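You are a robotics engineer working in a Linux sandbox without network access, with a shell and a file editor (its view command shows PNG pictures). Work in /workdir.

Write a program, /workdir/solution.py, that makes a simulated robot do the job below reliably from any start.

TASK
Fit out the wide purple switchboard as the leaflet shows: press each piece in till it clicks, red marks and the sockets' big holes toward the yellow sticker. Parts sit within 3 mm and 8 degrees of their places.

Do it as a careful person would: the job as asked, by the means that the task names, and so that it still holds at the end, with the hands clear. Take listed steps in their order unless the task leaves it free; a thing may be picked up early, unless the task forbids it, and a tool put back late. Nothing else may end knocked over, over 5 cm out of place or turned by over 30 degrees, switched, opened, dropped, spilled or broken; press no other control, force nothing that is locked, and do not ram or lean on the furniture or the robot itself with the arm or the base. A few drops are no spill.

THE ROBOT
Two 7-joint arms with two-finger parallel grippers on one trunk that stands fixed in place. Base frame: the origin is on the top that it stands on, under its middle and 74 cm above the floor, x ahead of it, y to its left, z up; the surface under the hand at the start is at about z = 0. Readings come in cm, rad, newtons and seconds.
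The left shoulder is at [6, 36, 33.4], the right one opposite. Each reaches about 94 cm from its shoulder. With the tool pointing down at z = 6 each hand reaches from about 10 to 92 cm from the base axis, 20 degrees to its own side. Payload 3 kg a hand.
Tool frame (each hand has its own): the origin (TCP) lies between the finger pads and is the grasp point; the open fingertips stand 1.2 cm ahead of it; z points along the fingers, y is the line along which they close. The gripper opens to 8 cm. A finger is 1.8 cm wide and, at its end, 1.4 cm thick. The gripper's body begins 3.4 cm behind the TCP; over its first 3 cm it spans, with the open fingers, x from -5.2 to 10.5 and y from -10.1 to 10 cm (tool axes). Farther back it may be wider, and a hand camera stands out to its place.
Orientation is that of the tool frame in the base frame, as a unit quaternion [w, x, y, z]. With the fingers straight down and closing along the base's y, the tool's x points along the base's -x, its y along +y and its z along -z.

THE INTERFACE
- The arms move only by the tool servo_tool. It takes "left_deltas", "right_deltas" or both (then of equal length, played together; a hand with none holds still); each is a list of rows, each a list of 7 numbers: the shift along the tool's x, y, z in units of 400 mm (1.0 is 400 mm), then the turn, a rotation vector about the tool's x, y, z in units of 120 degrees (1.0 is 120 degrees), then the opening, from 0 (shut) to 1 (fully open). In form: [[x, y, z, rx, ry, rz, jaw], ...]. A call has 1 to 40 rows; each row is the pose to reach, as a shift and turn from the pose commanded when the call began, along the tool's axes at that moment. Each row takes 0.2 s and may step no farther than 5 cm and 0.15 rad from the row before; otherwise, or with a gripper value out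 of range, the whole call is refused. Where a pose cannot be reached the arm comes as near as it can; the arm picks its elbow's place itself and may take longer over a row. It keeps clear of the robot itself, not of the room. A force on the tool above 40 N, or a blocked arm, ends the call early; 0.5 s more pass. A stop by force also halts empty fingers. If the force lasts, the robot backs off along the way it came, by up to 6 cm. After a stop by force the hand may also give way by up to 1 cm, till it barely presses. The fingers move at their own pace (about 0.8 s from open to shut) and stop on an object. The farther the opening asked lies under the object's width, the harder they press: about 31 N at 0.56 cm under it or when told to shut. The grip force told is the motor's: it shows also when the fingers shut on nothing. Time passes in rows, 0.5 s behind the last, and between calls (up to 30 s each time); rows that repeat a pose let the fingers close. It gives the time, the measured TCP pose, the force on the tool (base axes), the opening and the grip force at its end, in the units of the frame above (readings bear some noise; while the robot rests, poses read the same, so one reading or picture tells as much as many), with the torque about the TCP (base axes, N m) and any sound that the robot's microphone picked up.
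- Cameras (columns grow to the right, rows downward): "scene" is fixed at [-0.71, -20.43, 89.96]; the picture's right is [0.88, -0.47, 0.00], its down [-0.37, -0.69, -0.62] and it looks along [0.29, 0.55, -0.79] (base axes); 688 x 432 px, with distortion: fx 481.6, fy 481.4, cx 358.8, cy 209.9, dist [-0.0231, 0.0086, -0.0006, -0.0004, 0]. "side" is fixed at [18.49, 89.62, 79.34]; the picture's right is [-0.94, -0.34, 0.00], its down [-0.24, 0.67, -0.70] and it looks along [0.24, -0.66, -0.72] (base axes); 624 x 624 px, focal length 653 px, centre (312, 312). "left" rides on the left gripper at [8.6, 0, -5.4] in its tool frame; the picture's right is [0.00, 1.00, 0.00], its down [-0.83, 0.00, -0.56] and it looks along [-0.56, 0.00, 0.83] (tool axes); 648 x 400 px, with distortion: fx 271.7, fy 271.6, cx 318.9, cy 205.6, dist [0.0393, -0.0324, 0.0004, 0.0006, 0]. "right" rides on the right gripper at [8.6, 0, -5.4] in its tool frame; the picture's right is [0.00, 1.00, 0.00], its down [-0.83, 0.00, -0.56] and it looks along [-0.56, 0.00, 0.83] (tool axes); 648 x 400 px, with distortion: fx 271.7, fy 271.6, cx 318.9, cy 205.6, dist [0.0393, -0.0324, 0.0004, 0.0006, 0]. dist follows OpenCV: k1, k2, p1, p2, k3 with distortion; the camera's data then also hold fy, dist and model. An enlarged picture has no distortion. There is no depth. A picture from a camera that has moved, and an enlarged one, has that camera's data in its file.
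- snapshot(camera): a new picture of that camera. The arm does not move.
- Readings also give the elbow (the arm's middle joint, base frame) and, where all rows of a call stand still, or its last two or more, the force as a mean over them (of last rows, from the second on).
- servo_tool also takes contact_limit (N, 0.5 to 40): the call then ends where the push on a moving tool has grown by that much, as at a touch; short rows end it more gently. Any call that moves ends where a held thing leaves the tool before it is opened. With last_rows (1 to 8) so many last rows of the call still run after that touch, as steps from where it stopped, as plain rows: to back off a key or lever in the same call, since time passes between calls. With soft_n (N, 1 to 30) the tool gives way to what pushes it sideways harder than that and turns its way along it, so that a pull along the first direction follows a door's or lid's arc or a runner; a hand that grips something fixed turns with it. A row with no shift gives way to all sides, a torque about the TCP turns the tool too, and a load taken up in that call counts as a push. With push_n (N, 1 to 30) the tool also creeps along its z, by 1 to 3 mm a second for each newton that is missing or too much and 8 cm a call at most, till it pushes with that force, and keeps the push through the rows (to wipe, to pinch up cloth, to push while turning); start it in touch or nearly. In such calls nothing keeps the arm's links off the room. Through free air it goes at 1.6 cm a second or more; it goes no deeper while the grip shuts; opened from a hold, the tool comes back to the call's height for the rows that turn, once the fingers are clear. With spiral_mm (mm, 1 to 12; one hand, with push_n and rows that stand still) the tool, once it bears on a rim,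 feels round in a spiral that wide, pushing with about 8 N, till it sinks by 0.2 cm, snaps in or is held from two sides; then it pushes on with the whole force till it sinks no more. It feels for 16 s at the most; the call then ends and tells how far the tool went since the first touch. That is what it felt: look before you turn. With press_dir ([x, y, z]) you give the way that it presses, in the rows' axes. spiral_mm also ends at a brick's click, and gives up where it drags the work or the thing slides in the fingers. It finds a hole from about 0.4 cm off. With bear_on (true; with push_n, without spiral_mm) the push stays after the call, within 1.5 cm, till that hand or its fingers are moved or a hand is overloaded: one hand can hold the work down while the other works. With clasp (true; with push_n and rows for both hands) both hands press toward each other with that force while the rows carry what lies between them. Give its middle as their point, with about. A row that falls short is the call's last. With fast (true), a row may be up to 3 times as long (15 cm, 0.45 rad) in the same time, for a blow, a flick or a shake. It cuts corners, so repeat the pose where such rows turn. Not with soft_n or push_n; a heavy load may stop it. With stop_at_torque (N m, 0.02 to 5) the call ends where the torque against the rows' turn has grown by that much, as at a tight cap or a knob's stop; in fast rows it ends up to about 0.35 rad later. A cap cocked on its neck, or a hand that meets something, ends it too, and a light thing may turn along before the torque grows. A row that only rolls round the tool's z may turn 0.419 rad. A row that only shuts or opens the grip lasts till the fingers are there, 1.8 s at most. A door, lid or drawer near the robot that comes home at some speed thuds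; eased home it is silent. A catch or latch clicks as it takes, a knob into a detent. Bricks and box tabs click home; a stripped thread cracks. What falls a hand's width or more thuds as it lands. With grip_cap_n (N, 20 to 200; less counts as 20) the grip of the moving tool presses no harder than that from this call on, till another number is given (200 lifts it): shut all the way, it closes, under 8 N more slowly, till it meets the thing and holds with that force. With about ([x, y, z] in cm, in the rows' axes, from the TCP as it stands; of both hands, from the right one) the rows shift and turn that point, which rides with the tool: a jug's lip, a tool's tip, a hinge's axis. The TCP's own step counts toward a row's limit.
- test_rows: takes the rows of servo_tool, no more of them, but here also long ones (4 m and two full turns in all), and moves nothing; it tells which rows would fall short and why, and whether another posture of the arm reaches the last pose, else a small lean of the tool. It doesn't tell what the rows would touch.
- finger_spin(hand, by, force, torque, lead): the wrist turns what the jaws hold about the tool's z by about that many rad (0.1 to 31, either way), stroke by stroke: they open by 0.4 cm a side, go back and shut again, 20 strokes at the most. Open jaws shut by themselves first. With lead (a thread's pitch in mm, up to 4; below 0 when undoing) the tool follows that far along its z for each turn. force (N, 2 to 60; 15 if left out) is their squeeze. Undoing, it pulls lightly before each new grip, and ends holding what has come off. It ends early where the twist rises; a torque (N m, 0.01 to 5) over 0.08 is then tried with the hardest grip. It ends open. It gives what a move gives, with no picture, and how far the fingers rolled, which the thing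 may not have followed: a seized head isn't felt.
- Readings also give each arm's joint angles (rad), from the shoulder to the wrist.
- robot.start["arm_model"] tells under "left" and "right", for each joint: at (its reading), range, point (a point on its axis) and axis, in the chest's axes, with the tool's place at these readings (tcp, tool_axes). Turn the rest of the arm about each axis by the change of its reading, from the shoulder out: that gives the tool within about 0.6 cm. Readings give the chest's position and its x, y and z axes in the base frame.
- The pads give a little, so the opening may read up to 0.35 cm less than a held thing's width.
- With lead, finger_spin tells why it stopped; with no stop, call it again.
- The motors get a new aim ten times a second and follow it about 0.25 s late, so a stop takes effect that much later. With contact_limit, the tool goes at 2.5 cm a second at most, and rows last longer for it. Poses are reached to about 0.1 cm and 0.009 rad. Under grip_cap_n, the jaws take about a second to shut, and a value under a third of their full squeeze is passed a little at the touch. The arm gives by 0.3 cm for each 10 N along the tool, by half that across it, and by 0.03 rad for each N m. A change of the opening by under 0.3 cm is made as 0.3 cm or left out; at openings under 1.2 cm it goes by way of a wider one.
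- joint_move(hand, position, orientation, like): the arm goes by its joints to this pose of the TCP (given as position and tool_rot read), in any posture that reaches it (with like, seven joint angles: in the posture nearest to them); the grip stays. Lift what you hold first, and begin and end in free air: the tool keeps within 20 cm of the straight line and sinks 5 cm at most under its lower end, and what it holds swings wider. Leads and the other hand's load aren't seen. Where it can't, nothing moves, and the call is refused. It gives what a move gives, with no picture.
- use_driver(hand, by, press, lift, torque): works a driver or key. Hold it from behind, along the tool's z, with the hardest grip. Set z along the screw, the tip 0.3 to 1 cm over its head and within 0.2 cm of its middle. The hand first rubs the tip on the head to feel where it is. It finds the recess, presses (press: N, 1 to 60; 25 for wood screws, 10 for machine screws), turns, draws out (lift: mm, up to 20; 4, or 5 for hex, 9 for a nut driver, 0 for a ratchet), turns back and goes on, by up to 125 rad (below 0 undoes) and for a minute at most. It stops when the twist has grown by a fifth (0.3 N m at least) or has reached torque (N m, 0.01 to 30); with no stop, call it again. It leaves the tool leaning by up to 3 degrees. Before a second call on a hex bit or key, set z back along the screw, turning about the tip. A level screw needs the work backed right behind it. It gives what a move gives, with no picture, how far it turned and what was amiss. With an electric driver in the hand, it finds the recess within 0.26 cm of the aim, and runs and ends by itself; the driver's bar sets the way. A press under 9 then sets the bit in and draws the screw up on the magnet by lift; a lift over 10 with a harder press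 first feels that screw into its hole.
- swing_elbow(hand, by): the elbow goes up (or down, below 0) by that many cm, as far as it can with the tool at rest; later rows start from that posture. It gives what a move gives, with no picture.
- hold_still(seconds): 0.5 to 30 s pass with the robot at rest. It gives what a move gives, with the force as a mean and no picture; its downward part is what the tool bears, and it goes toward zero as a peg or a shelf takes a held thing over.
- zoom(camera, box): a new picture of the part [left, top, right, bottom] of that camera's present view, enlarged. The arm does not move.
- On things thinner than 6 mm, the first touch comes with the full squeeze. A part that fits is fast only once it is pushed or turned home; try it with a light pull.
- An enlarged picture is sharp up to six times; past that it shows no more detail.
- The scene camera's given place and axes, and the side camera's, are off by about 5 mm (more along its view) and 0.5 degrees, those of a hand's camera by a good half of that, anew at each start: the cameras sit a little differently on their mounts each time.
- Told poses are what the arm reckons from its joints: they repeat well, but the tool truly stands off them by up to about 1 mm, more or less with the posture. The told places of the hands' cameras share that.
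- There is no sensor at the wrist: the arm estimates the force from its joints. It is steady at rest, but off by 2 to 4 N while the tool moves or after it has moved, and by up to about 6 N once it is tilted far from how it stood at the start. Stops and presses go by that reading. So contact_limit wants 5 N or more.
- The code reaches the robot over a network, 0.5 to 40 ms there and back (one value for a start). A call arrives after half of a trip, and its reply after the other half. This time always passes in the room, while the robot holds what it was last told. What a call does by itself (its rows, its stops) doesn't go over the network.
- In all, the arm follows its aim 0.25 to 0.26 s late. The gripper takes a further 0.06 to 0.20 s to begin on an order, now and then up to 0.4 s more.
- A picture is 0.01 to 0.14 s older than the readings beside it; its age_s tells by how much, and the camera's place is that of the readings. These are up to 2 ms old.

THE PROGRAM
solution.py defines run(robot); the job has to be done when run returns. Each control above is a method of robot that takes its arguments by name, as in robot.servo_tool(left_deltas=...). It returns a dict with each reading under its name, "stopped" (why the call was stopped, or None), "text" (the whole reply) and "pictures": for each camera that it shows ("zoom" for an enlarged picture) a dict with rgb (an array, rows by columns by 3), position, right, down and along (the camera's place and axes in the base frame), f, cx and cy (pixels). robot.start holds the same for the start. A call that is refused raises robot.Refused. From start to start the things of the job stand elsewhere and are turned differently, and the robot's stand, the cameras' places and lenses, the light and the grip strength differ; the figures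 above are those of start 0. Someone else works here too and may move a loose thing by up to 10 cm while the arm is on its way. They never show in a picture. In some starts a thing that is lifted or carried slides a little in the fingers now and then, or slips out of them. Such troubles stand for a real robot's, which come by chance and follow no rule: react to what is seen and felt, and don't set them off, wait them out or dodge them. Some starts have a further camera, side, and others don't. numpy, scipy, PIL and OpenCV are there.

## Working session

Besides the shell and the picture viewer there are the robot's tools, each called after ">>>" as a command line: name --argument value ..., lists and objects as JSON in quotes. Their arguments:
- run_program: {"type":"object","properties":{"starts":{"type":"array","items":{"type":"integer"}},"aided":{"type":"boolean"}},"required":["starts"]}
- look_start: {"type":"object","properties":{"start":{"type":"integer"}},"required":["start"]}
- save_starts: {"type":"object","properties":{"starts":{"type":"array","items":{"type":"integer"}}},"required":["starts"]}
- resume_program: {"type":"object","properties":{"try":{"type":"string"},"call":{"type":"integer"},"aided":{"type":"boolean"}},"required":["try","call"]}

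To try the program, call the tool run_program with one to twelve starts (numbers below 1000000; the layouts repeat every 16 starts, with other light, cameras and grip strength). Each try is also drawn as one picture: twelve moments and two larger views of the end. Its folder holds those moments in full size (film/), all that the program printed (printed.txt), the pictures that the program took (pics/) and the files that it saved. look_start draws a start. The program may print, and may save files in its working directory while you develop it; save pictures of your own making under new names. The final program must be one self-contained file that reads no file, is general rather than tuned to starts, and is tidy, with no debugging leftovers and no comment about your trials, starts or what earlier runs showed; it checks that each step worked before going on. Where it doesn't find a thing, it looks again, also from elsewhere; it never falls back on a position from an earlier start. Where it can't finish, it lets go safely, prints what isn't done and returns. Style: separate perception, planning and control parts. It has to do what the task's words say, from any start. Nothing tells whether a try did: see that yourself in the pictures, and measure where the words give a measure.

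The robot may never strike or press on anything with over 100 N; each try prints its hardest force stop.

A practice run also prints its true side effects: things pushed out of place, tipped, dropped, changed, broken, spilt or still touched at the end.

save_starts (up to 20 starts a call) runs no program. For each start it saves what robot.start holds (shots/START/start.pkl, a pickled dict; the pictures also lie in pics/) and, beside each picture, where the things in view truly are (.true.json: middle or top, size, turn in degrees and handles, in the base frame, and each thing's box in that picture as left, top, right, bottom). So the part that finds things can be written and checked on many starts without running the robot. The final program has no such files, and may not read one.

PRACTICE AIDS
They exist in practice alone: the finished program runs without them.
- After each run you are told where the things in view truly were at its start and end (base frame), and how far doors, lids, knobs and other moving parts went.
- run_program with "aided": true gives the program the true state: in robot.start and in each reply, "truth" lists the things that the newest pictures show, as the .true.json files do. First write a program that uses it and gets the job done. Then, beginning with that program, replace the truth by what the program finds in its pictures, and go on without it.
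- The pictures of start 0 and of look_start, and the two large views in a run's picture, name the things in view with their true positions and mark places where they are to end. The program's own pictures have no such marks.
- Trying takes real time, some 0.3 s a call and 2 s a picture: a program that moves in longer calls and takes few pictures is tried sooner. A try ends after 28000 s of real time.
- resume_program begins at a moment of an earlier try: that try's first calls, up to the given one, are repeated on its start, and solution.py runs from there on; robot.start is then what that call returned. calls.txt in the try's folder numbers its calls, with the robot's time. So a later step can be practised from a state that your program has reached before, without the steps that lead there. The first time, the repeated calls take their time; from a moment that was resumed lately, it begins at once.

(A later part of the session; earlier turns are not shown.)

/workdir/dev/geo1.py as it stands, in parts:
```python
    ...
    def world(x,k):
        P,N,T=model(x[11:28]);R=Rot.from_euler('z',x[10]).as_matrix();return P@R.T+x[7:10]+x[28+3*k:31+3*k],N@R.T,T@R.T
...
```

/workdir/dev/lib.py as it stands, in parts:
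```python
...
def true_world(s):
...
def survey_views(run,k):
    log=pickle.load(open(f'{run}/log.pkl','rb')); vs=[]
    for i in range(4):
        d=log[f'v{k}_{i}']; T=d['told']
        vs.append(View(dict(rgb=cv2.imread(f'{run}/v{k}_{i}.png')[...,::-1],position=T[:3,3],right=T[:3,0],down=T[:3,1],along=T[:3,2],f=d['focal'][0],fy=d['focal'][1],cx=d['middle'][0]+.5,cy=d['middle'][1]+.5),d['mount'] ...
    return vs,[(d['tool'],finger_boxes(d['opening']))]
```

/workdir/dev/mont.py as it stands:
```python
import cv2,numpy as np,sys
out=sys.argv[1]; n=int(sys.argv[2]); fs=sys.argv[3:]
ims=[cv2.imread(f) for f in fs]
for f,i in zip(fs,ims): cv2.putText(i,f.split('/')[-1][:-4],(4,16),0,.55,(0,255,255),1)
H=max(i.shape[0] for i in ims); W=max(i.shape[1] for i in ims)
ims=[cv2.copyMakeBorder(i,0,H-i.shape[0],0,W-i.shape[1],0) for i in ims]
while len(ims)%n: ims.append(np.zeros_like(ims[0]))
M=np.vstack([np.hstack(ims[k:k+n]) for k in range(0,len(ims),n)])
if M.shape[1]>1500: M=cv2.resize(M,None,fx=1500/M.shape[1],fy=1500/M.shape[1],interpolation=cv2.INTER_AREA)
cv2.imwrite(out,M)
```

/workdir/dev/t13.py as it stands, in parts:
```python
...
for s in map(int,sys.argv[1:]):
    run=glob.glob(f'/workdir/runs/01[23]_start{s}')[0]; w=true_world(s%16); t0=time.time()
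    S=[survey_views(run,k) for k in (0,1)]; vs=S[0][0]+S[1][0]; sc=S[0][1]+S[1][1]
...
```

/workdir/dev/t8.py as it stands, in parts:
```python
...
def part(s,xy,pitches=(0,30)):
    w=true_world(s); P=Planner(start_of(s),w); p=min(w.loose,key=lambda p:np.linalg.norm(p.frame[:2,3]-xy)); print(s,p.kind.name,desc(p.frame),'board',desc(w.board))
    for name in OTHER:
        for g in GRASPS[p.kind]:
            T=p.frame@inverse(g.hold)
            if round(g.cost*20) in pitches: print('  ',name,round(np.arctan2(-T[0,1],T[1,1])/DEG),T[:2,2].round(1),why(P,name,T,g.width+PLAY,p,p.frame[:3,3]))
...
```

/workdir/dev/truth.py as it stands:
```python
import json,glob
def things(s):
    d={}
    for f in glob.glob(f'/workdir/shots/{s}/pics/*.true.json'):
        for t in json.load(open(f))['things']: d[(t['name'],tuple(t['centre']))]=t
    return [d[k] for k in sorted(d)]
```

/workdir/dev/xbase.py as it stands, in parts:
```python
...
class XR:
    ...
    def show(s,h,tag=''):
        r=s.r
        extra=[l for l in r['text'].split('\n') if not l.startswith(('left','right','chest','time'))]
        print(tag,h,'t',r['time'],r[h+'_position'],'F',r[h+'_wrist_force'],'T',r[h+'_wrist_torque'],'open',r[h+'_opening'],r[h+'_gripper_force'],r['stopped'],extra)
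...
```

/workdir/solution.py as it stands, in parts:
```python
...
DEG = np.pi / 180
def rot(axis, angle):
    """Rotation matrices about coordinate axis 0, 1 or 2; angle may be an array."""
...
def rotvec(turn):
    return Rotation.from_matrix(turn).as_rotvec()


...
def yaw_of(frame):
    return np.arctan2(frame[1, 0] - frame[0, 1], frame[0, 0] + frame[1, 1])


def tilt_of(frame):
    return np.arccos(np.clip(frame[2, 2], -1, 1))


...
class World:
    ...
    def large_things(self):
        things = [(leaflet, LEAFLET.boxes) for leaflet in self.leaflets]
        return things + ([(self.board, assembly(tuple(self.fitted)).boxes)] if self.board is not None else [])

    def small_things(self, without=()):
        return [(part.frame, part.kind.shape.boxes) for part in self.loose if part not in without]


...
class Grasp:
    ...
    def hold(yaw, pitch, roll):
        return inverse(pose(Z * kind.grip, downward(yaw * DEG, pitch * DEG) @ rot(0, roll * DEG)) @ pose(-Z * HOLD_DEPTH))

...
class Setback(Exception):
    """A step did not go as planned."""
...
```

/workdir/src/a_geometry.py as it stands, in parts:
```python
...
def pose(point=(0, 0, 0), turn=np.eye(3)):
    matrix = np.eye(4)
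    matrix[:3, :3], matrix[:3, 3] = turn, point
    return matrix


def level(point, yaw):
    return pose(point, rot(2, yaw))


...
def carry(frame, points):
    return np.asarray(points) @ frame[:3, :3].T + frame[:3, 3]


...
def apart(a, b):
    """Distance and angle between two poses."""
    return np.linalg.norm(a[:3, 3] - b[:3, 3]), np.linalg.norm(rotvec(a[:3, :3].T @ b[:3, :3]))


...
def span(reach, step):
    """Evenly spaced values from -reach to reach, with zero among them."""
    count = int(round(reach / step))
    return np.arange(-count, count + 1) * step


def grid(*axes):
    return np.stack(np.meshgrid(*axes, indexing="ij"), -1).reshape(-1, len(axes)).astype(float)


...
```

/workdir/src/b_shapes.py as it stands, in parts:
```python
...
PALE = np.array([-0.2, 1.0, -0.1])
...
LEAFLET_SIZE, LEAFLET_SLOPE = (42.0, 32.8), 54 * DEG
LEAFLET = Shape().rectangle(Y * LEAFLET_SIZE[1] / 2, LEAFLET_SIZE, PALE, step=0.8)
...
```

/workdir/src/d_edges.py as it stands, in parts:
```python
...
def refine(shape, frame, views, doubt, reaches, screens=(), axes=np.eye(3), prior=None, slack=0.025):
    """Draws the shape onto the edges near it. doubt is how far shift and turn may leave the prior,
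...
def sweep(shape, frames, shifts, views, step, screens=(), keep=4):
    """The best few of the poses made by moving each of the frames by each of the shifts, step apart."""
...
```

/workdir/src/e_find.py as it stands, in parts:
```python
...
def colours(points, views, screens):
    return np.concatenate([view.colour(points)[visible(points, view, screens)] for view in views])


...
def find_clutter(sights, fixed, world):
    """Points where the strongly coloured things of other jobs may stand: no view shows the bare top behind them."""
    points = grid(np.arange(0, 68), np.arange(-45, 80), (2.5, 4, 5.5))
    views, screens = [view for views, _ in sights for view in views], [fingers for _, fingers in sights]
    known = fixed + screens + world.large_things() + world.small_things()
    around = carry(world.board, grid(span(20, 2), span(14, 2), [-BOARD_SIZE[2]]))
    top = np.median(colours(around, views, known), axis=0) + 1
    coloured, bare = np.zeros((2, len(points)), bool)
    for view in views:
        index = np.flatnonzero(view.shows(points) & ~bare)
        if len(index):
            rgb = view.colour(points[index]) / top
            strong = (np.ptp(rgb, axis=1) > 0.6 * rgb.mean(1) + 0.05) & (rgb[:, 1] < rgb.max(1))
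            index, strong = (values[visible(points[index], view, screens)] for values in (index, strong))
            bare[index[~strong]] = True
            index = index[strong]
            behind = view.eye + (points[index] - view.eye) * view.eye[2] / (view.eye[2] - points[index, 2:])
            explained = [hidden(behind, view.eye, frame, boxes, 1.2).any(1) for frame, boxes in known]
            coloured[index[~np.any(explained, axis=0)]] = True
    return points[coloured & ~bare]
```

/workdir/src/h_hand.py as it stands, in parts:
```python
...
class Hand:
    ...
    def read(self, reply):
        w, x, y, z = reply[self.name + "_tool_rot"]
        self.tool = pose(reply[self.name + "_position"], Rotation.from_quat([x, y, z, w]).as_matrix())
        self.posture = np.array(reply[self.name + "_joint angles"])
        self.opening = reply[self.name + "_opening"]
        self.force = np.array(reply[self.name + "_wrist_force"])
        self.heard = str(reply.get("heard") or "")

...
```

View /workdir/start0/pics/000_scene.png

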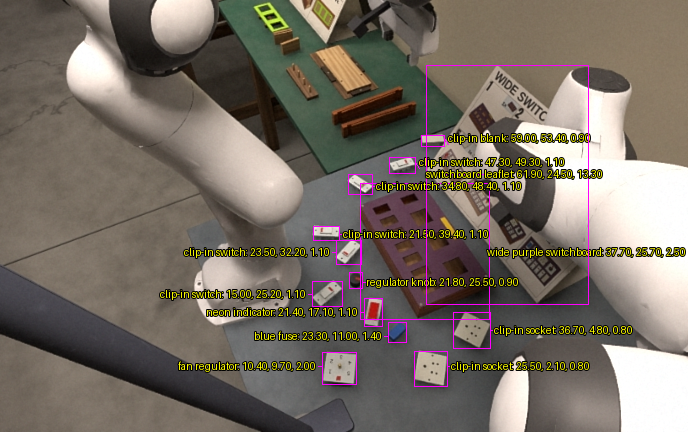

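```bash
cd /workdir/dev; cat > t17.py <<'E'
from lib import *
for s in map(int,sys.argv[1:]):
    run=glob.glob(f'/workdir/runs/01[23]_start{s}')[0]; w=true_world(s%16)
    S=[survey_views(run,k) for k in (0,1)]; views=S[0][0]+S[1][0]; screens=S[0][1]+S[1][1]
    fits, shifts = [], grid(span(12, 0.8), span(8, 0.8), [0])
    for y in range(-64, 100, 16):
        frames = [level((50, y, 0), yaw - np.pi / 2) @ pose(turn=rot(0, LEAFLET_SLOPE)) for yaw in span(9 * DEG, 3 * DEG)]
        fits += [refine(LEAFLET, frame, views, (3, 3, 0.01, 0.003, 0.003, 0.1), (1.5, 1, 0.8), screens, slack=0.4)
                 for frame in sweep(LEAFLET, frames, shifts, views, 0.8, screens, keep=1)]
    leaflets = []; out=[]
    for fit in sorted(fits, key=lambda fit: -fit.seen * fit.support):
        if fit.support > 0.55 and fit.seen > 25 and all(apart(fit.frame, other)[0] > 40 for other in leaflets):
            margin = carry(fit.frame, grid(span(20, 1), [0.9], [0]))
            sheet, ground = (colours(points, views, screens) for points in (margin, margin * (1, 1, 0) - 3 * X))
            face=colours(carry(fit.frame,grid(span(20,1),np.arange(1,32),[0])),views,screens)
            leaflets.append(fit.frame)
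            out.append(f'{(fit.frame-w.leaflets[0])[:2,3].round(0)} sup {fit.support:.2f} n {fit.seen:.0f} '+(f'r25 {np.percentile(sheet @ PALE, 25)/np.median(ground @ PALE):.2f} r50 {np.percentile(sheet @ PALE, 50)/np.median(ground @ PALE):.2f} face {np.median(face@PALE)/np.median(ground @ PALE):.2f}' if len(sheet) and len(ground) else 'none'))
    print(s,' | '.join(out))
E
export OMP_NUM_THREADS=1; python3 t17.py 16 17 18 19 20 21 22 23 > /tmp/a & python3 t17.py 24 25 26 27 28 29 30 31 > /tmp/b; wait; cat /tmp/a /tmp/b
```

```text
16 [0. 0.] sup 0.88 n 99 r25 1.51 r50 1.62 face 1.60 | [  2. -64.] sup 0.91 n 53 r25 1.69 r50 1.74 face 1.60 | [-4. 75.] sup 0.76 n 34 r25 1.08 r50 1.62 face 1.03
17 [ 0. -1.] sup 0.72 n 101 r25 2.09 r50 2.33 face 2.50 | [  4. -62.] sup 1.00 n 42 r25 1.69 r50 1.73 face 1.70 | [ 3. 90.] sup 0.87 n 38 r25 1.42 r50 1.91 face 0.88
18 [0. 1.] sup 0.96 n 101 r25 1.62 r50 1.72 face 1.59 | [  1. -64.] sup 0.72 n 62 r25 1.25 r50 1.73 face 1.26
19 [ 0. -0.] sup 0.87 n 105 r25 1.16 r50 1.75 face 1.33 | [  2. -65.] sup 1.00 n 41 r25 1.69 r50 1.70 face 1.68 | [-4. 62.] sup 0.59 n 46 r25 0.64 r50 1.66 face 1.03
20 [-0. -0.] sup 0.88 n 128 r25 1.45 r50 1.77 face 1.38 | [  1. -66.] sup 1.00 n 40 r25 1.65 r50 1.68 face 1.66 | [ 1. 90.] sup 0.59 n 27 r25 1.53 r50 1.72 face 0.82
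21 [0. 0.] sup 0.77 n 102 r25 1.48 r50 1.70 face 1.47 | [  4. -64.] sup 0.91 n 40 r25 1.68 r50 1.71 face 1.67 | [-2. 75.] sup 0.67 n 29 r25 1.11 r50 1.60 face 1.07
22 [0. 0.] sup 0.90 n 99 r25 1.44 r50 1.72 face 1.62 | [  2. -64.] sup 0.90 n 50 r25 1.84 r50 1.86 face 1.67 | [-4. 74.] sup 0.71 n 30 r25 1.12 r50 1.65 face 1.05
23 [ 0. -0.] sup 0.85 n 106 r25 1.34 r50 1.57 face 1.38 | [  2. -65.] sup 1.00 n 37 r25 1.62 r50 1.68 face 1.54 | [-4. 61.] sup 0.56 n 41 r25 0.65 r50 1.70 face 1.00
24 [0. 0.] sup 0.79 n 96 r25 1.41 r50 1.64 face 1.54 | [  2. -66.] sup 1.00 n 36 r25 1.68 r50 1.71 face 1.60 | [-4. 61.] sup 0.62 n 47 r25 0.44 r50 1.68 face 0.98
25 [ 0. -0.] sup 0.94 n 98 r25 1.99 r50 2.27 face 2.52 | [-11.  57.] sup 0.59 n 104 r25 0.66 r50 0.86 face 0.82 | [  3. -64.] sup 1.00 n 39 r25 1.66 r50 1.69 face 1.65
26 [0. 0.] sup 0.86 n 97 r25 1.56 r50 1.64 face 1.64 | [  2. -65.] sup 0.86 n 43 r25 1.70 r50 1.75 face 1.62 | [-4. 63.] sup 0.79 n 28 r25 0.97 r50 1.60 face 1.03
27 [-0. -0.] sup 0.63 n 73 r25 1.33 r50 1.70 face 1.49 | [  2. -69.] sup 1.00 n 39 r25 1.67 r50 1.69 face 1.55 | [ 2. 83.] sup 0.62 n 26 r25 1.48 r50 1.69 face 0.92
28 [ 0. -0.] sup 0.88 n 119 r25 1.30 r50 1.64 face 1.26 | [-4. 53.] sup 0.57 n 92 r25 0.68 r50 1.00 face 1.00 | [  2. -66.] sup 1.00 n 41 r25 1.67 r50 1.70 face 1.68
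29 [-2.  4.] sup 0.83 n 154 r25 1.36 r50 1.71 face 1.27 | [  1. -58.] sup 1.00 n 37 r25 1.68 r50 1.72 face 1.69 | [-4. 79.] sup 0.61 n 27 r25 1.08 r50 1.12 face 1.08
30 [-0. -0.] sup 0.83 n 120 r25 1.31 r50 1.65 face 1.34 | [  1. -59.] sup 1.00 n 37 r25 1.67 r50 1.69 face 1.70 | [ 1. 91.] sup 0.62 n 27 r25 1.49 r50 1.80 face 0.66
31 [ 0. -0.] sup 0.83 n 119 r25 1.13 r50 1.61 face 1.33 | [  2. -74.] sup 0.95 n 36 r25 1.68 r50 1.70 face 1.66 | [-3. 61.] sup 0.59 n 47 r25 0.49 r50 1.65 face 0.96
```

```bash
cd /workdir; python3 - <<'E'
import re
p='src/e_find.py'; s=open(p).read()
old=s[s.index("            margin = carry(fit.frame, grid(span(20, 1), [0.9], [0]))"):s.index("                leaflets.append(fit.frame)")]
new='''            face = carry(fit.frame, grid(span(20, 1), np.arange(1, 32), [0]))
            before = carry(fit.frame, grid(span(20, 1), [0], [0])) - 3 * X
            sheet, ground = (colours(points, views, screens) @ PALE for points in (face, before))
            if len(sheet) and len(ground) and np.median(sheet) > 1.16 * np.median(ground):
'''
s=s.replace(old,new); open(p,'w').write(s)
E
cd dev; export OMP_NUM_THREADS=1; python3 t13.py 17 19 > /tmp/a & python3 t13.py 20 25 > /tmp/b; wait; cat /tmp/a /tmp/b; python3 mont.py /tmp/m.png 2 /tmp/cl17.png /tmp/cl19.png /tmp/cl20.png /tmp/cl25.png
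```

```text
17 board [ 0.3 -0.3  0.1] 0.4 0.98 leaf ['[ 0.  -0.6] -89', '[  3.6 -62.1] -90']
     fu:0.95 bl:0.83 so:1.00 so:0.98 sw:0.94 sw:0.94 sw:0.99 sw:1.00 sw:1.00 re:1.00 fu:1.00 ne:1.00 kn:1.00 FP [('blank', [47.0, -12.0], 0.32), ('fuse', [23.0, -30.0], 0.27), ('fuse', [21.0, -31.0], 0.29), ('blank', [44.0, 69.0], 0.43), ('knob', [33.0, 70.0], 0.25), ('knob', [35.0, 75.0], 0.38), ('knob', [35.0, 71.0], 0.27)] t 25
19 board [-0.1  0.  -0.1] -0.4 0.99 leaf ['[ 0.  -0.1] -90', '[  1.6 -64.8] -90']
     fu:0.59 bl:0.78 so:1.00 so:0.98 sw:0.91 sw:0.94 sw:0.95 sw:0.95 sw:0.92 re:1.00 fu:0.86 ne:0.62 kn:0.97 FP [('fuse', [28.0, -25.0], 0.3), ('knob', [55.0, 63.0], 0.54)] t 26
20 board [-0.1  0.  -0.4] 0.1 0.99 leaf ['[-0.  -0.2] -90', '[  1.4 -65.5] -90']
     fu:0.86 bl:1.00 so:1.00 so:0.96 sw:0.72 sw:0.98 sw:1.00 sw:1.00 sw:0.95 re:1.00 fu:1.00 ne:1.00 kn:1.00 FP [('blank', [48.0, -9.0], 0.34), ('fuse', [21.0, -31.0], 0.41), ('fuse', [21.0, -29.0], 0.29), ('knob', [33.0, 71.0], 0.28)] t 23
25 board [-0.1  0.  -0.1] 0.1 0.97 leaf ['[ 0.2 -0.2] -90', '[  2.5 -63.7] -90']
     fu:0.93 bl:1.00 so:0.99 so:1.00 sw:0.99 sw:0.96 sw:0.94 sw:0.98 sw:0.93 re:1.00 fu:0.88 ne:0.86 kn:0.99 FP [('blank', [53.0, -12.0], 0.38), ('fuse', [27.0, -29.0], 0.38), ('knob', [37.0, 80.0], 0.25), ('knob', [39.0, 79.0], 0.29)] t 25
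```

View /tmp/m.png

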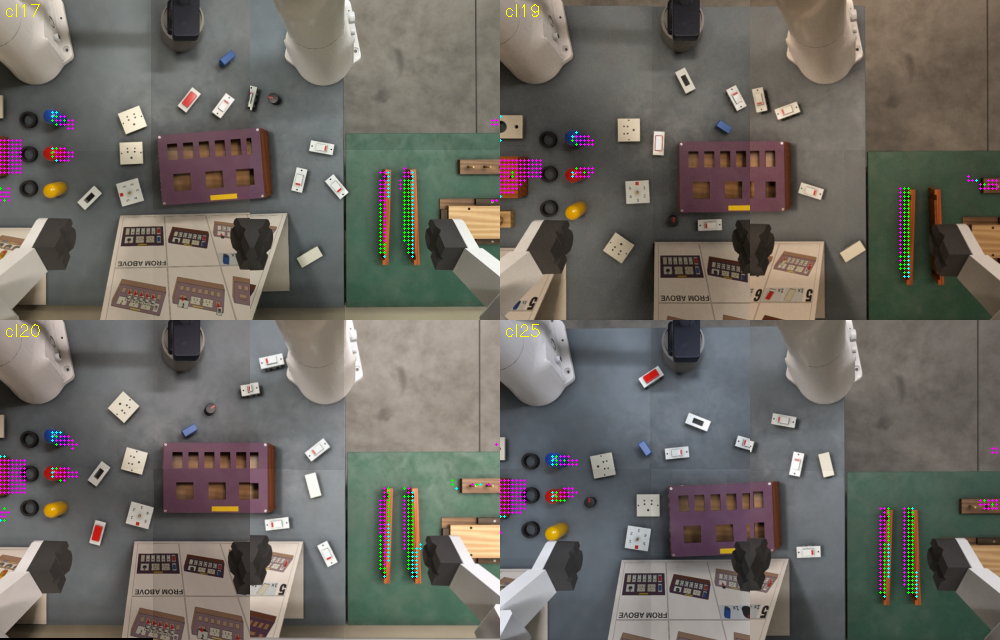

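```bash
cd /workdir; python3 - <<'E'
p='src/e_find.py'; s=open(p).read()
s=s.replace("    known = fixed + screens + world.large_things() + world.small_things()\n","    known = fixed + world.large_things() + world.small_things()\n")
s=s.replace("top = np.median(colours(around, views, known), axis=0) + 1","top = np.median(colours(around, views, known + screens), axis=0) + 1")
open(p,'w').write(s)
E
cat > dev/x_debug.py <<'E'


# ---------------- development logging ----------------
import time as _time, pickle as _pickle, traceback as _tb
np.set_printoptions(precision=2, suppress=True, linewidth=200)
_LOG = open('debug.txt', 'w'); _T0 = _time.time(); _N = [0, 0.0]; _VIEWS = {}
def _log(*a):
    print(f'[{_N[0]:4d} t{_N[1]:6.1f} r{_time.time()-_T0:5.0f}]', *a, file=_LOG, flush=True)
def _d(F): return f'{F[:3,3]} y{yaw_of(F)/DEG:.1f} t{tilt_of(F)/DEG:.1f}'
class _Robot:
    def __init__(s, r): s.r = r; s.start = r.start; s.Refused = r.Refused
    def __getattr__(s, k):
        f = getattr(s.r, k)
        def g(**kw):
            _N[0] += 1
            try: rep = f(**kw)
            except s.r.Refused as e:
                _log('   REFUSED', k, e); raise
            if k != 'zoom':
                _N[1] = rep.get('time', _N[1])
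                n = kw.get('hand') or ('left' if 'left_deltas' in kw else 'right')
                rows = kw.get(n + '_deltas', [])
                _log('     ', k[:5], n[0], len(rows), {a: b for a, b in kw.items() if a in ('contact_limit', 'push_n', 'spiral_mm')} or '', np.array(rep[n + '_position']), 'F', np.array(rep[n + '_wrist_force']), 'o', rep[n + '_opening'], rep['stopped'] or '', rep.get('heard') or '')
            return rep
        return g
def _wrap(owner, name, show):
    f = getattr(owner, name) if not isinstance(owner, dict) else owner[name]
    def g(*a, **k):
        t = _time.process_time()
        r = f(*a, **k)
        m = show(r, *a, **k)
        if m: _log(name, m, f'({_time.process_time()-t:.1f}s)')
        return r
    if isinstance(owner, dict): owner[name] = g
    else: setattr(owner, name, g)
def _keep(v, h, *a, **k):
    name = f'z{_N[0]:04d}'
    cv2.imwrite(name + '.jpg', v.rgb[..., ::-1].astype(np.uint8), [cv2.IMWRITE_JPEG_QUALITY, 97])
    _VIEWS[name] = dict(told=v.told, focal=v.focal, middle=v.middle, mount=h.mount, tool=h.tool, opening=h.opening, hand=h.name)
    _pickle.dump(_VIEWS, open('views.pkl', 'wb'))
def _fit(r, *a, **k): return r and f'{_d(r.frame)} sup {r.support:.2f} n {r.seen:.0f}'
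_G = globals()
_wrap(Hand, 'zoom', _keep)
_wrap(Hand, 'calibrate', lambda r, h: f'{h.name} {h.calibrated} {h.mount[:3,3]}')
_wrap(_G, 'part_in_hand', _fit); _wrap(_G, 'part_in_place', _fit); _wrap(_G, 'board_near', _fit)
_wrap(Job, 'survey', lambda r, j: _d(j.world.board) + ''.join(f'\n      {p.kind.name} {_d(p.frame)} {p.score:.2f}' for p in j.world.loose) + f'\n      leaflets {[l[:2,3] for l in j.world.leaflets]}')
_wrap(Job, 'review', lambda r, j, h, p: f'{p.kind.name} {_d(p.frame)}')
_wrap(Job, 'sight_held', lambda r, j, h, kind, hold, a: f'hold {r[0][:3,3]} moved {(r[0]-hold)[:3,3]} turn {rotvec(r[0][:3,:3]@hold[:3,:3].T)/DEG}')
_wrap(Job, 'height_in_place', lambda r, j, h, t: f'{t.part.kind.name} {r:.3f}')
_wrap(Planner, 'transfer', lambda r, p, place, *a: f'=========== {place.kind.name} {place.point} ' + (f'{r.name} from {_d(r.part.frame)} cost {r.cost:.1f} grasp {r.grasp.cost:.1f} w {r.grasp.width} ' + ('direct' if r.place else 'STAGE ' + _d(r.target)) if r else 'NONE'))
_si = Setback.__init__
def _init(s, *a): _log('!!!!!! SETBACK', *a); _si(s, *a)
Setback.__init__ = _init
_run = run
def run(robot):
    try: _run(_Robot(robot))
    except Exception:
        _log(_tb.format_exc()); print(_tb.format_exc()[-700:])
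    _log('END')
E
cat > dev/mk.sh <<'E'
cd /workdir; if [ "$1" = final ]; then cat src/*.py > solution.py; else cat src/*.py dev/x_debug.py $* > solution.py; fi; python3 -m py_compile solution.py; wc -l solution.py
E
bash dev/mk.sh; cd dev; OMP_NUM_THREADS=1 python3 t13.py 17 | cut -c1-100
```

```text
1811 solution.py
17 board [ 0.3 -0.3  0.1] 0.4 0.98 leaf ['[ 0.  -0.6] -89', '[  3.6 -62.1] -90']
     fu:0.95 bl:0.83 so:1.00 so:0.98 sw:0.94 sw:0.94 sw:0.99 sw:1.00 sw:1.00 re:1.00 fu:1.00 ne:1.00
```

>>> run_program --starts '[0,1]'

```text
start 0: the program ran to its end; ended at 756 s after 377 calls; force stops 0; side effects: none; picture: runs/014_start0/film.png
truly, at the start (base frame, cm): wide purple switchboard middle [37.7, 25.7, 2.5], turned -93.0 degrees; clip-in switch middle [21.5, 39.4, 1.1], turned 59.0 degrees; clip-in switch middle [47.3, 49.3, 1.1], turned -97.0 degrees; clip-in switch middle [23.5, 32.2, 1.1], turned 116.0 degrees; clip-in switch middle [15.0, 25.2, 1.1], turned -74.0 degrees; clip-in switch middle [34.8, 48.4, 1.1], turned -159.0 degrees; clip-in blank middle [59.0, 53.4, 0.9], turned -113.0 degrees; neon indicator middle [21.4, 17.1, 1.1], turned 142.0 degrees; clip-in socket middle [25.5, 2.1, 0.8], turned 50.0 degrees; clip-in socket middle [36.7, 4.8, 0.8], turned 32.0 degrees; fan regulator middle [10.4, 9.7, 2.0], turned 147.0 degrees; fuse holder middle [45.2, -4.4, 0.9], turned 110.0 degrees; regulator knob middle [21.8, 25.5, 0.9], turned -139.0 degrees; blue fuse middle [23.3, 11.0, 1.4], turned -75.0 degrees; switchboard leaflet middle [61.9, 24.5, 13.3], turned -90.0 degrees; yellow lamp dome middle [44.0, -15.0, 2.9], turned -90.0 degrees
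truly, at the end (base frame, cm): wide purple switchboard middle [37.7, 25.7, 2.5], turned -93.0 degrees; clip-in switch middle [21.5, 39.4, 1.1], turned 59.0 degrees; clip-in switch middle [47.3, 49.3, 1.1], turned -97.0 degrees; clip-in switch middle [23.5, 32.2, 1.1], turned 116.0 degrees; clip-in switch middle [15.0, 25.2, 1.1], turned -74.0 degrees; clip-in switch middle [34.8, 48.4, 1.1], turned -159.0 degrees; clip-in blank middle [59.0, 53.4, 0.9], turned -113.0 degrees; neon indicator middle [21.4, 17.1, 1.1], turned 142.0 degrees; clip-in socket middle [40.6, 23.8, 4.6], turned -93.0 degrees; clip-in socket middle [40.9, 30.7, 4.6], turned -93.0 degrees; fan regulator middle [40.5, 16.5, 6.0], turned -93.0 degrees; fuse holder middle [45.2, -4.4, 0.9], turned 110.0 degrees; regulator knob middle [21.8, 25.5, 0.9], turned -139.0 degrees; blue fuse middle [23.3, 11.0, 1.4], turned -75.0 degrees
Setback: the switchboard is not where it was.
Setback: the right hand met something on its way.
Setback: the regulator is not where it was.
Setback: the regulator does not stand in its place.
Setback: no regulator is to be seen where it can be taken.
Setback: no regulator is to be seen where it can be taken.
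Setback: no regulator is to be seen where it can be taken.
Setback: no regulator is to be seen where it can be taken.
Setback: no regulator is to be seen where it can be taken.
Stopping: no regulator is to be seen where it can be taken.
Not fitted: regulator, fuse holder, switch, switch, switch, switch, switch, blank, neon indicator, knob, fuse.

start 1: the program ran to its end; ended at 1368 s after 669 calls; force stops 1, the hardest at 40 N; side effects: none; picture: runs/014_start1/film.png
truly, at the start (base frame, cm): wide purple switchboard middle [33.3, 8.8, 2.5], turned -86.0 degrees; clip-in switch middle [18.8, 10.2, 1.1], turned 53.0 degrees; clip-in switch middle [28.7, 35.7, 1.1], turned -10.0 degrees; clip-in switch middle [36.5, 30.3, 1.1], turned -104.0 degrees; clip-in switch middle [38.2, 39.4, 1.1], turned -50.0 degrees; clip-in switch middle [16.5, 18.2, 1.1], turned 76.0 degrees; clip-in blank middle [55.1, 32.8, 0.9], turned -150.0 degrees; neon indicator middle [17.4, 2.0, 1.1], turned 52.0 degrees; clip-in socket middle [22.2, -11.8, 0.8], turned -69.0 degrees; clip-in socket middle [30.3, -12.0, 0.8], turned -87.0 degrees; fan regulator middle [39.7, -12.2, 2.0], turned -164.0 degrees; fuse holder middle [41.2, -22.2, 0.9], turned 45.0 degrees; regulator knob middle [16.7, 24.1, 0.9], turned 169.0 degrees; blue fuse middle [7.6, 11.1, 1.4], turned -140.0 degrees; switchboard leaflet middle [54.9, 6.3, 13.3], turned -89.0 degrees; long side middle [45.0, 51.0, 2.0], turned -2.0 degrees
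truly, at the end (base frame, cm): wide purple switchboard middle [33.3, 8.8, 2.5], turned -86.0 degrees; clip-in switch middle [29.3, 8.6, 5.5], turned -86.0 degrees; clip-in switch middle [29.1, 12.1, 4.7], turned -86.0 degrees; clip-in switch middle [28.8, 15.7, 4.7], turned -86.0 degrees; clip-in switch middle [33.1, -15.0, 1.1], turned 135.0 degrees; clip-in switch middle [16.5, 18.2, 1.1], turned 76.0 degrees; clip-in blank middle [55.1, 32.8, 0.9], turned -150.0 degrees; neon indicator middle [17.4, 2.0, 1.1], turned 52.0 degrees; clip-in socket middle [36.4, 7.2, 4.6], turned -85.0 degrees; clip-in socket middle [35.9, 14.1, 4.6], turned -86.0 degrees; fan regulator middle [37.0, -0.1, 4.6], turned -86.0 degrees; fuse holder middle [35.5, 19.8, 4.5], turned -86.0 degrees; regulator knob middle [16.7, 24.1, 0.9], turned 169.0 degrees; blue fuse middle [7.6, 11.1, 1.4], turned -140.0 degrees
Setback: the fingers did not close on the socket.
Setback: the switch does not stand in its place.
Setback: the switch met something above its place.
Setback: the switch met something above its place.
Setback: the switch met something above its place.
Setback: the switch met something above its place.
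Setback: the switch met something above its place.
Setback: the switch met something above its place.
Setback: the switch met something above its place.
Stopping: the switch met something above its place.
Not fitted: switch, switch, switch, blank, neon indicator, knob, fuse.
```

```bash
cd /workdir/runs/014_start0; ls | head -30 | tr '\n' ' '; grep -n "=====\|!!!!" debug.txt | cut -c1-200; awk '/=========== socket/{c++} c==1' debug.txt | cut -c1-190
```

```text
calls.txt debug.txt film film.png pics printed.txt solution.py views.pkl z0002.jpg z0004.jpg z0007.jpg z0008.jpg z0009.jpg z0010.jpg z0013.jpg z0014.jpg z0015.jpg z0016.jpg z0018.jpg z0025.jpg z0028.jpg z0030.jpg z0039.jpg z0040.jpg z0041.jpg z0042.jpg z0046.jpg z0047.jpg z0048.jpg z0049.jpg 30:[  16 t  15.3 r   39] transfer =========== socket (-5.1, 3, -1.25) left from [36.59  4.82 -0.  ] y31.7 t0.0 cost 2.2 grasp 0.0 w 5.4 direct (0.6s)
51:[  30 t  66.6 r   69] !!!!!! SETBACK the switchboard is not where it was
84:[  49 t  94.7 r  109] transfer =========== socket (-5.1, 3, -1.25) left from [44.83  2.94 -0.  ] y45.1 t0.0 cost 2.1 grasp 0.0 w 5.6 direct (0.4s)
118:[  72 t 151.5 r  140] transfer =========== socket (1.8, 3, -1.25) left from [25.36  2.2  -0.  ] y49.5 t0.0 cost 2.3 grasp 0.0 w 5.4 direct (0.3s)
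152:[  95 t 191.1 r  166] transfer =========== regulator (9.1, 3, -2.4) right from [10.26  9.75 -0.  ] y146.8 t0.0 cost 2.3 grasp 0.0 w 5.6 direct (0.1s)
162:[ 104 t 210.8 r  177] !!!!!! SETBACK the right hand met something on its way
169:[ 110 t 224.3 r  184] transfer =========== regulator (9.1, 3, -2.4) right from [39.  3.  0.] y45.0 t0.0 cost 1.3 grasp 0.0 w 5.4 direct (0.1s)
172:[ 113 t 228.4 r  186] !!!!!! SETBACK the regulator is not where it was
198:[ 125 t 237.7 r  212] transfer =========== regulator (9.1, 3, -2.4) left from [25.21  1.23 -0.  ] y151.4 t0.0 cost 1.3 grasp 0.0 w 5.6 direct (0.2s)
224:[ 143 t 284.2 r  251] !!!!!! SETBACK the regulator does not stand in its place
264:[ 194 t 375.6 r  379] transfer =========== regulator (9.1, 3, -2.4) NONE (0.0s)
265:[ 194 t 375.6 r  379] !!!!!! SETBACK no regulator is to be seen where it can be taken
299:[ 239 t 466.1 r  504] transfer =========== regulator (9.1, 3, -2.4) NONE (0.0s)
300:[ 239 t 466.1 r  504] !!!!!! SETBACK no regulator is to be seen where it can be taken
336:[ 286 t 570.1 r  642] transfer =========== regulator (9.1, 3, -2.4) NONE (0.0s)
337:[ 286 t 570.1 r  642] !!!!!! SETBACK no regulator is to be seen where it can be taken
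369:[ 331 t 662.5 r  749] transfer =========== regulator (9.1, 3, -2.4) NONE (0.0s)
370:[ 331 t 662.5 r  749] !!!!!! SETBACK no regulator is to be seen where it can be taken
404:[ 376 t 747.2 r  849] transfer =========== regulator (9.1, 3, -2.4) NONE (0.0s)
405:[ 376 t 747.2 r  849] !!!!!! SETBACK no regulator is to be seen where it can be taken
[  16 t  15.3 r   39] transfer =========== socket (-5.1, 3, -1.25) left from [36.59  4.82 -0.  ] y31.7 t0.0 cost 2.2 grasp 0.0 w 5.4 direct (0.6s)
[  17 t  42.9 r   50]       joint l 0  [36.62  4.83 13.97] F [0.9 1.  1.1] o 8.0  
[  18 t  42.9 r   51] review socket [36.66  4.86 -0.  ] y31.9 t0.0 (0.3s)
[  19 t  44.2 r   51]       servo l 1  [36.63  4.84 14.02] F [0.8 1.2 0.7] o 6.6  
[  20 t  48.7 r   53]       servo l 20 {'contact_limit': 12} [36.59  4.8   4.98] F [2.2 0.6 2.3] o 6.6  
[  21 t  51.4 r   55]       servo l 11 {'contact_limit': 12} [36.72  4.89  1.93] F [-0.3 -0.1  2.7] o 6.6  
[  22 t  52.8 r   56]       servo l 1  [36.72  4.88  1.92] F [-0.8  0.   1.2] o 5.29  
[  23 t  54.7 r   57]       servo l 7  [36.64  4.94 14.02] F [ 0.7 -0.1 -1.6] o 5.29  
[  24 t  58.9 r   61]       joint l 0  [40.83 30.78 14.  ] F [ 1.5 -1.  -0.7] o 5.29  
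[  25 t  58.9 r   62] part_in_hand [40.85 30.86 12.08] y-92.3 t0.6 sup 0.86 n 107 (0.1s)
[  25 t  58.9 r   62] sight_held hold [ 0.03 -0.    1.95] moved [ 0.03 -0.   -0.02] turn [ 0.04  0.35 -0.19] (0.1s)
[  25 t  58.9 r   62] board_near [37.69 25.78  4.95] y-92.7 t0.1 sup 0.96 n 169 (0.1s)
[  26 t  62.0 r   64]       servo l 10 {'contact_limit': 12} [40.9  30.72  9.87] F [0.3 1.  0.8] o 5.29  
[  27 t  64.2 r   66]       servo l 8 {'contact_limit': 12} [40.87 30.67  7.62] F [0.4 0.3 0.6] o 5.29  
[  28 t  64.2 r   67] part_in_hand [40.89 30.73  5.71] y-92.7 t0.2 sup 0.95 n 118 (0.1s)
[  28 t  64.2 r   67] sight_held hold [ 0.04 -0.01  1.95] moved [ 0.01 -0.01 -0.  ] turn [ 0.26 -0.06  0.01] (0.1s)
[  28 t  64.2 r   67] board_near [37.67 25.76  4.94] y-92.8 t0.1 sup 0.85 n 41 (0.0s)
[  29 t  66.6 r   69]       servo l 9 {'contact_limit': 7} [40.95 30.6   6.6 ] F [-0.1  1.1  1.6] o 5.29  
[  30 t  66.6 r   69] part_in_hand [40.97 30.68  4.66] y-92.7 t0.4 sup 0.84 n 105 (0.1s)
[  30 t  66.6 r   69] sight_held hold [ 0.05 -0.    1.95] moved [ 0.01  0.   -0.  ] turn [-0.3  -0.16  0.01] (0.1s)
[  30 t  66.6 r   69] board_near [37.68 25.74  4.96] y-92.8 t0.1 sup 0.82 n 21 (0.0s)
[  30 t  66.6 r   69] !!!!!! SETBACK the switchboard is not where it was
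[  31 t  68.3 r   71]       servo l 5  [40.75 30.81 13.96] F [ 1.2 -0.2 -2.2] o 5.29  
[  32 t  73.5 r   75]       joint l 0  [44.93  2.96 13.96] F [0.9 2.  0.8] o 5.29  
[  33 t  78.0 r   79]       servo l 20 {'contact_limit': 12} [45.12  2.99  5.02] F [0.3 0.6 1.6] o 5.29  
[  34 t  80.7 r   80]       servo l 11 {'contact_limit': 7} [44.99  3.    1.88] F [0.7 1.2 2.1] o 5.29  
[  35 t  81.6 r   81]       servo l 1  [44.99  3.01  1.88] F [0.6 1.3 2.1] o 6.38  
[  36 t  83.5 r   82]       servo l 7  [44.93  3.07 14.  ] F [ 1.4 -0.1 -1. ] o 6.38  
[  37 t  86.4 r   83]       joint l 0  [45.36 41.77 72.88] F [1.4 1.2 0. ] o 6.38  
[  38 t  88.8 r   84]       joint r 0  [36.23 -8.01 42.64] F [ 0.3 -0.3 -0.6] o 8.0  
[  43 t  91.3 r   87]       joint r 0  [ 46.23 -42.17  71.99] F [ 1.4 -0.6 -0.1] o 8.0  
[  44 t  93.8 r   88]       joint l 0  [36.29 40.01 42.66] F [ 2.7 -0.3  0.9] o 6.38  
[  45 t  94.7 r   89]       servo l 1  [36.3  40.01 42.66] F [ 2.5 -0.2  0.7] o 7.99  
[  49 t  94.7 r   91] board_near [37.6  25.79  4.78] y86.9 t0.1 sup 0.37 n 112 (0.3s)
[  49 t  94.7 r   91] board_near [37.62 25.77  4.85] y-93.1 t0.2 sup 0.90 n 258 (0.3s)
[  49 t  94.7 r   91] board_near [37.5  25.85  4.85] y87.2 t0.1 sup 0.42 n 170 (0.3s)
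[  49 t  94.7 r   92] board_near [37.53 25.85  4.85] y-92.9 t0.2 sup 0.96 n 392 (0.3s)
[  49 t  94.7 r   92] board_near [38.18 39.97  4.85] y87.3 t0.1 sup 0.22 n 105 (0.4s)
[  49 t  94.7 r   92] board_near [38.22 40.27  4.86] y-92.7 t0.2 sup 0.33 n 136 (0.3s)
[  49 t  94.7 r  109] survey [37.53 25.85  5.  ] y-92.9 t0.0
      fuse holder [45.12 -4.46 -0.  ] y109.4 t0.0 1.00
      socket [25.36  2.2  -0.  ] y49.5 t0.0 1.00
      switch [23.34 32.35 -0.  ] y115.7 t0.0 1.00
      switch [47.08 49.47 -0.  ] y-96.7 t0.0 1.00
      switch [21.31 39.49 -0.  ] y59.0 t0.0 1.00
      neon indicator [21.32 17.23 -0.  ] y141.6 t0.0 1.00
      socket [44.83  2.94 -0.  ] y45.1 t0.0 0.99
      knob [21.7  25.53 -0.  ] y-142.8 t0.0 0.99
      switch [14.82 25.25 -0.  ] y-74.3 t0.0 0.98
      switch [34.63 48.58 -0.  ] y-158.6 t0.0 0.93
      blank [58.84 53.55 -0.  ] y65.7 t0.0 0.93
      fuse [23.19 11.23 -0.  ] y-73.6 t0.0 0.87
      regulator [10.26  9.75 -0.  ] y146.8 t0.0 0.83
      leaflets [array([52.26, 24.85]), array([ 53.75, -37.77])] (19.4s)
```

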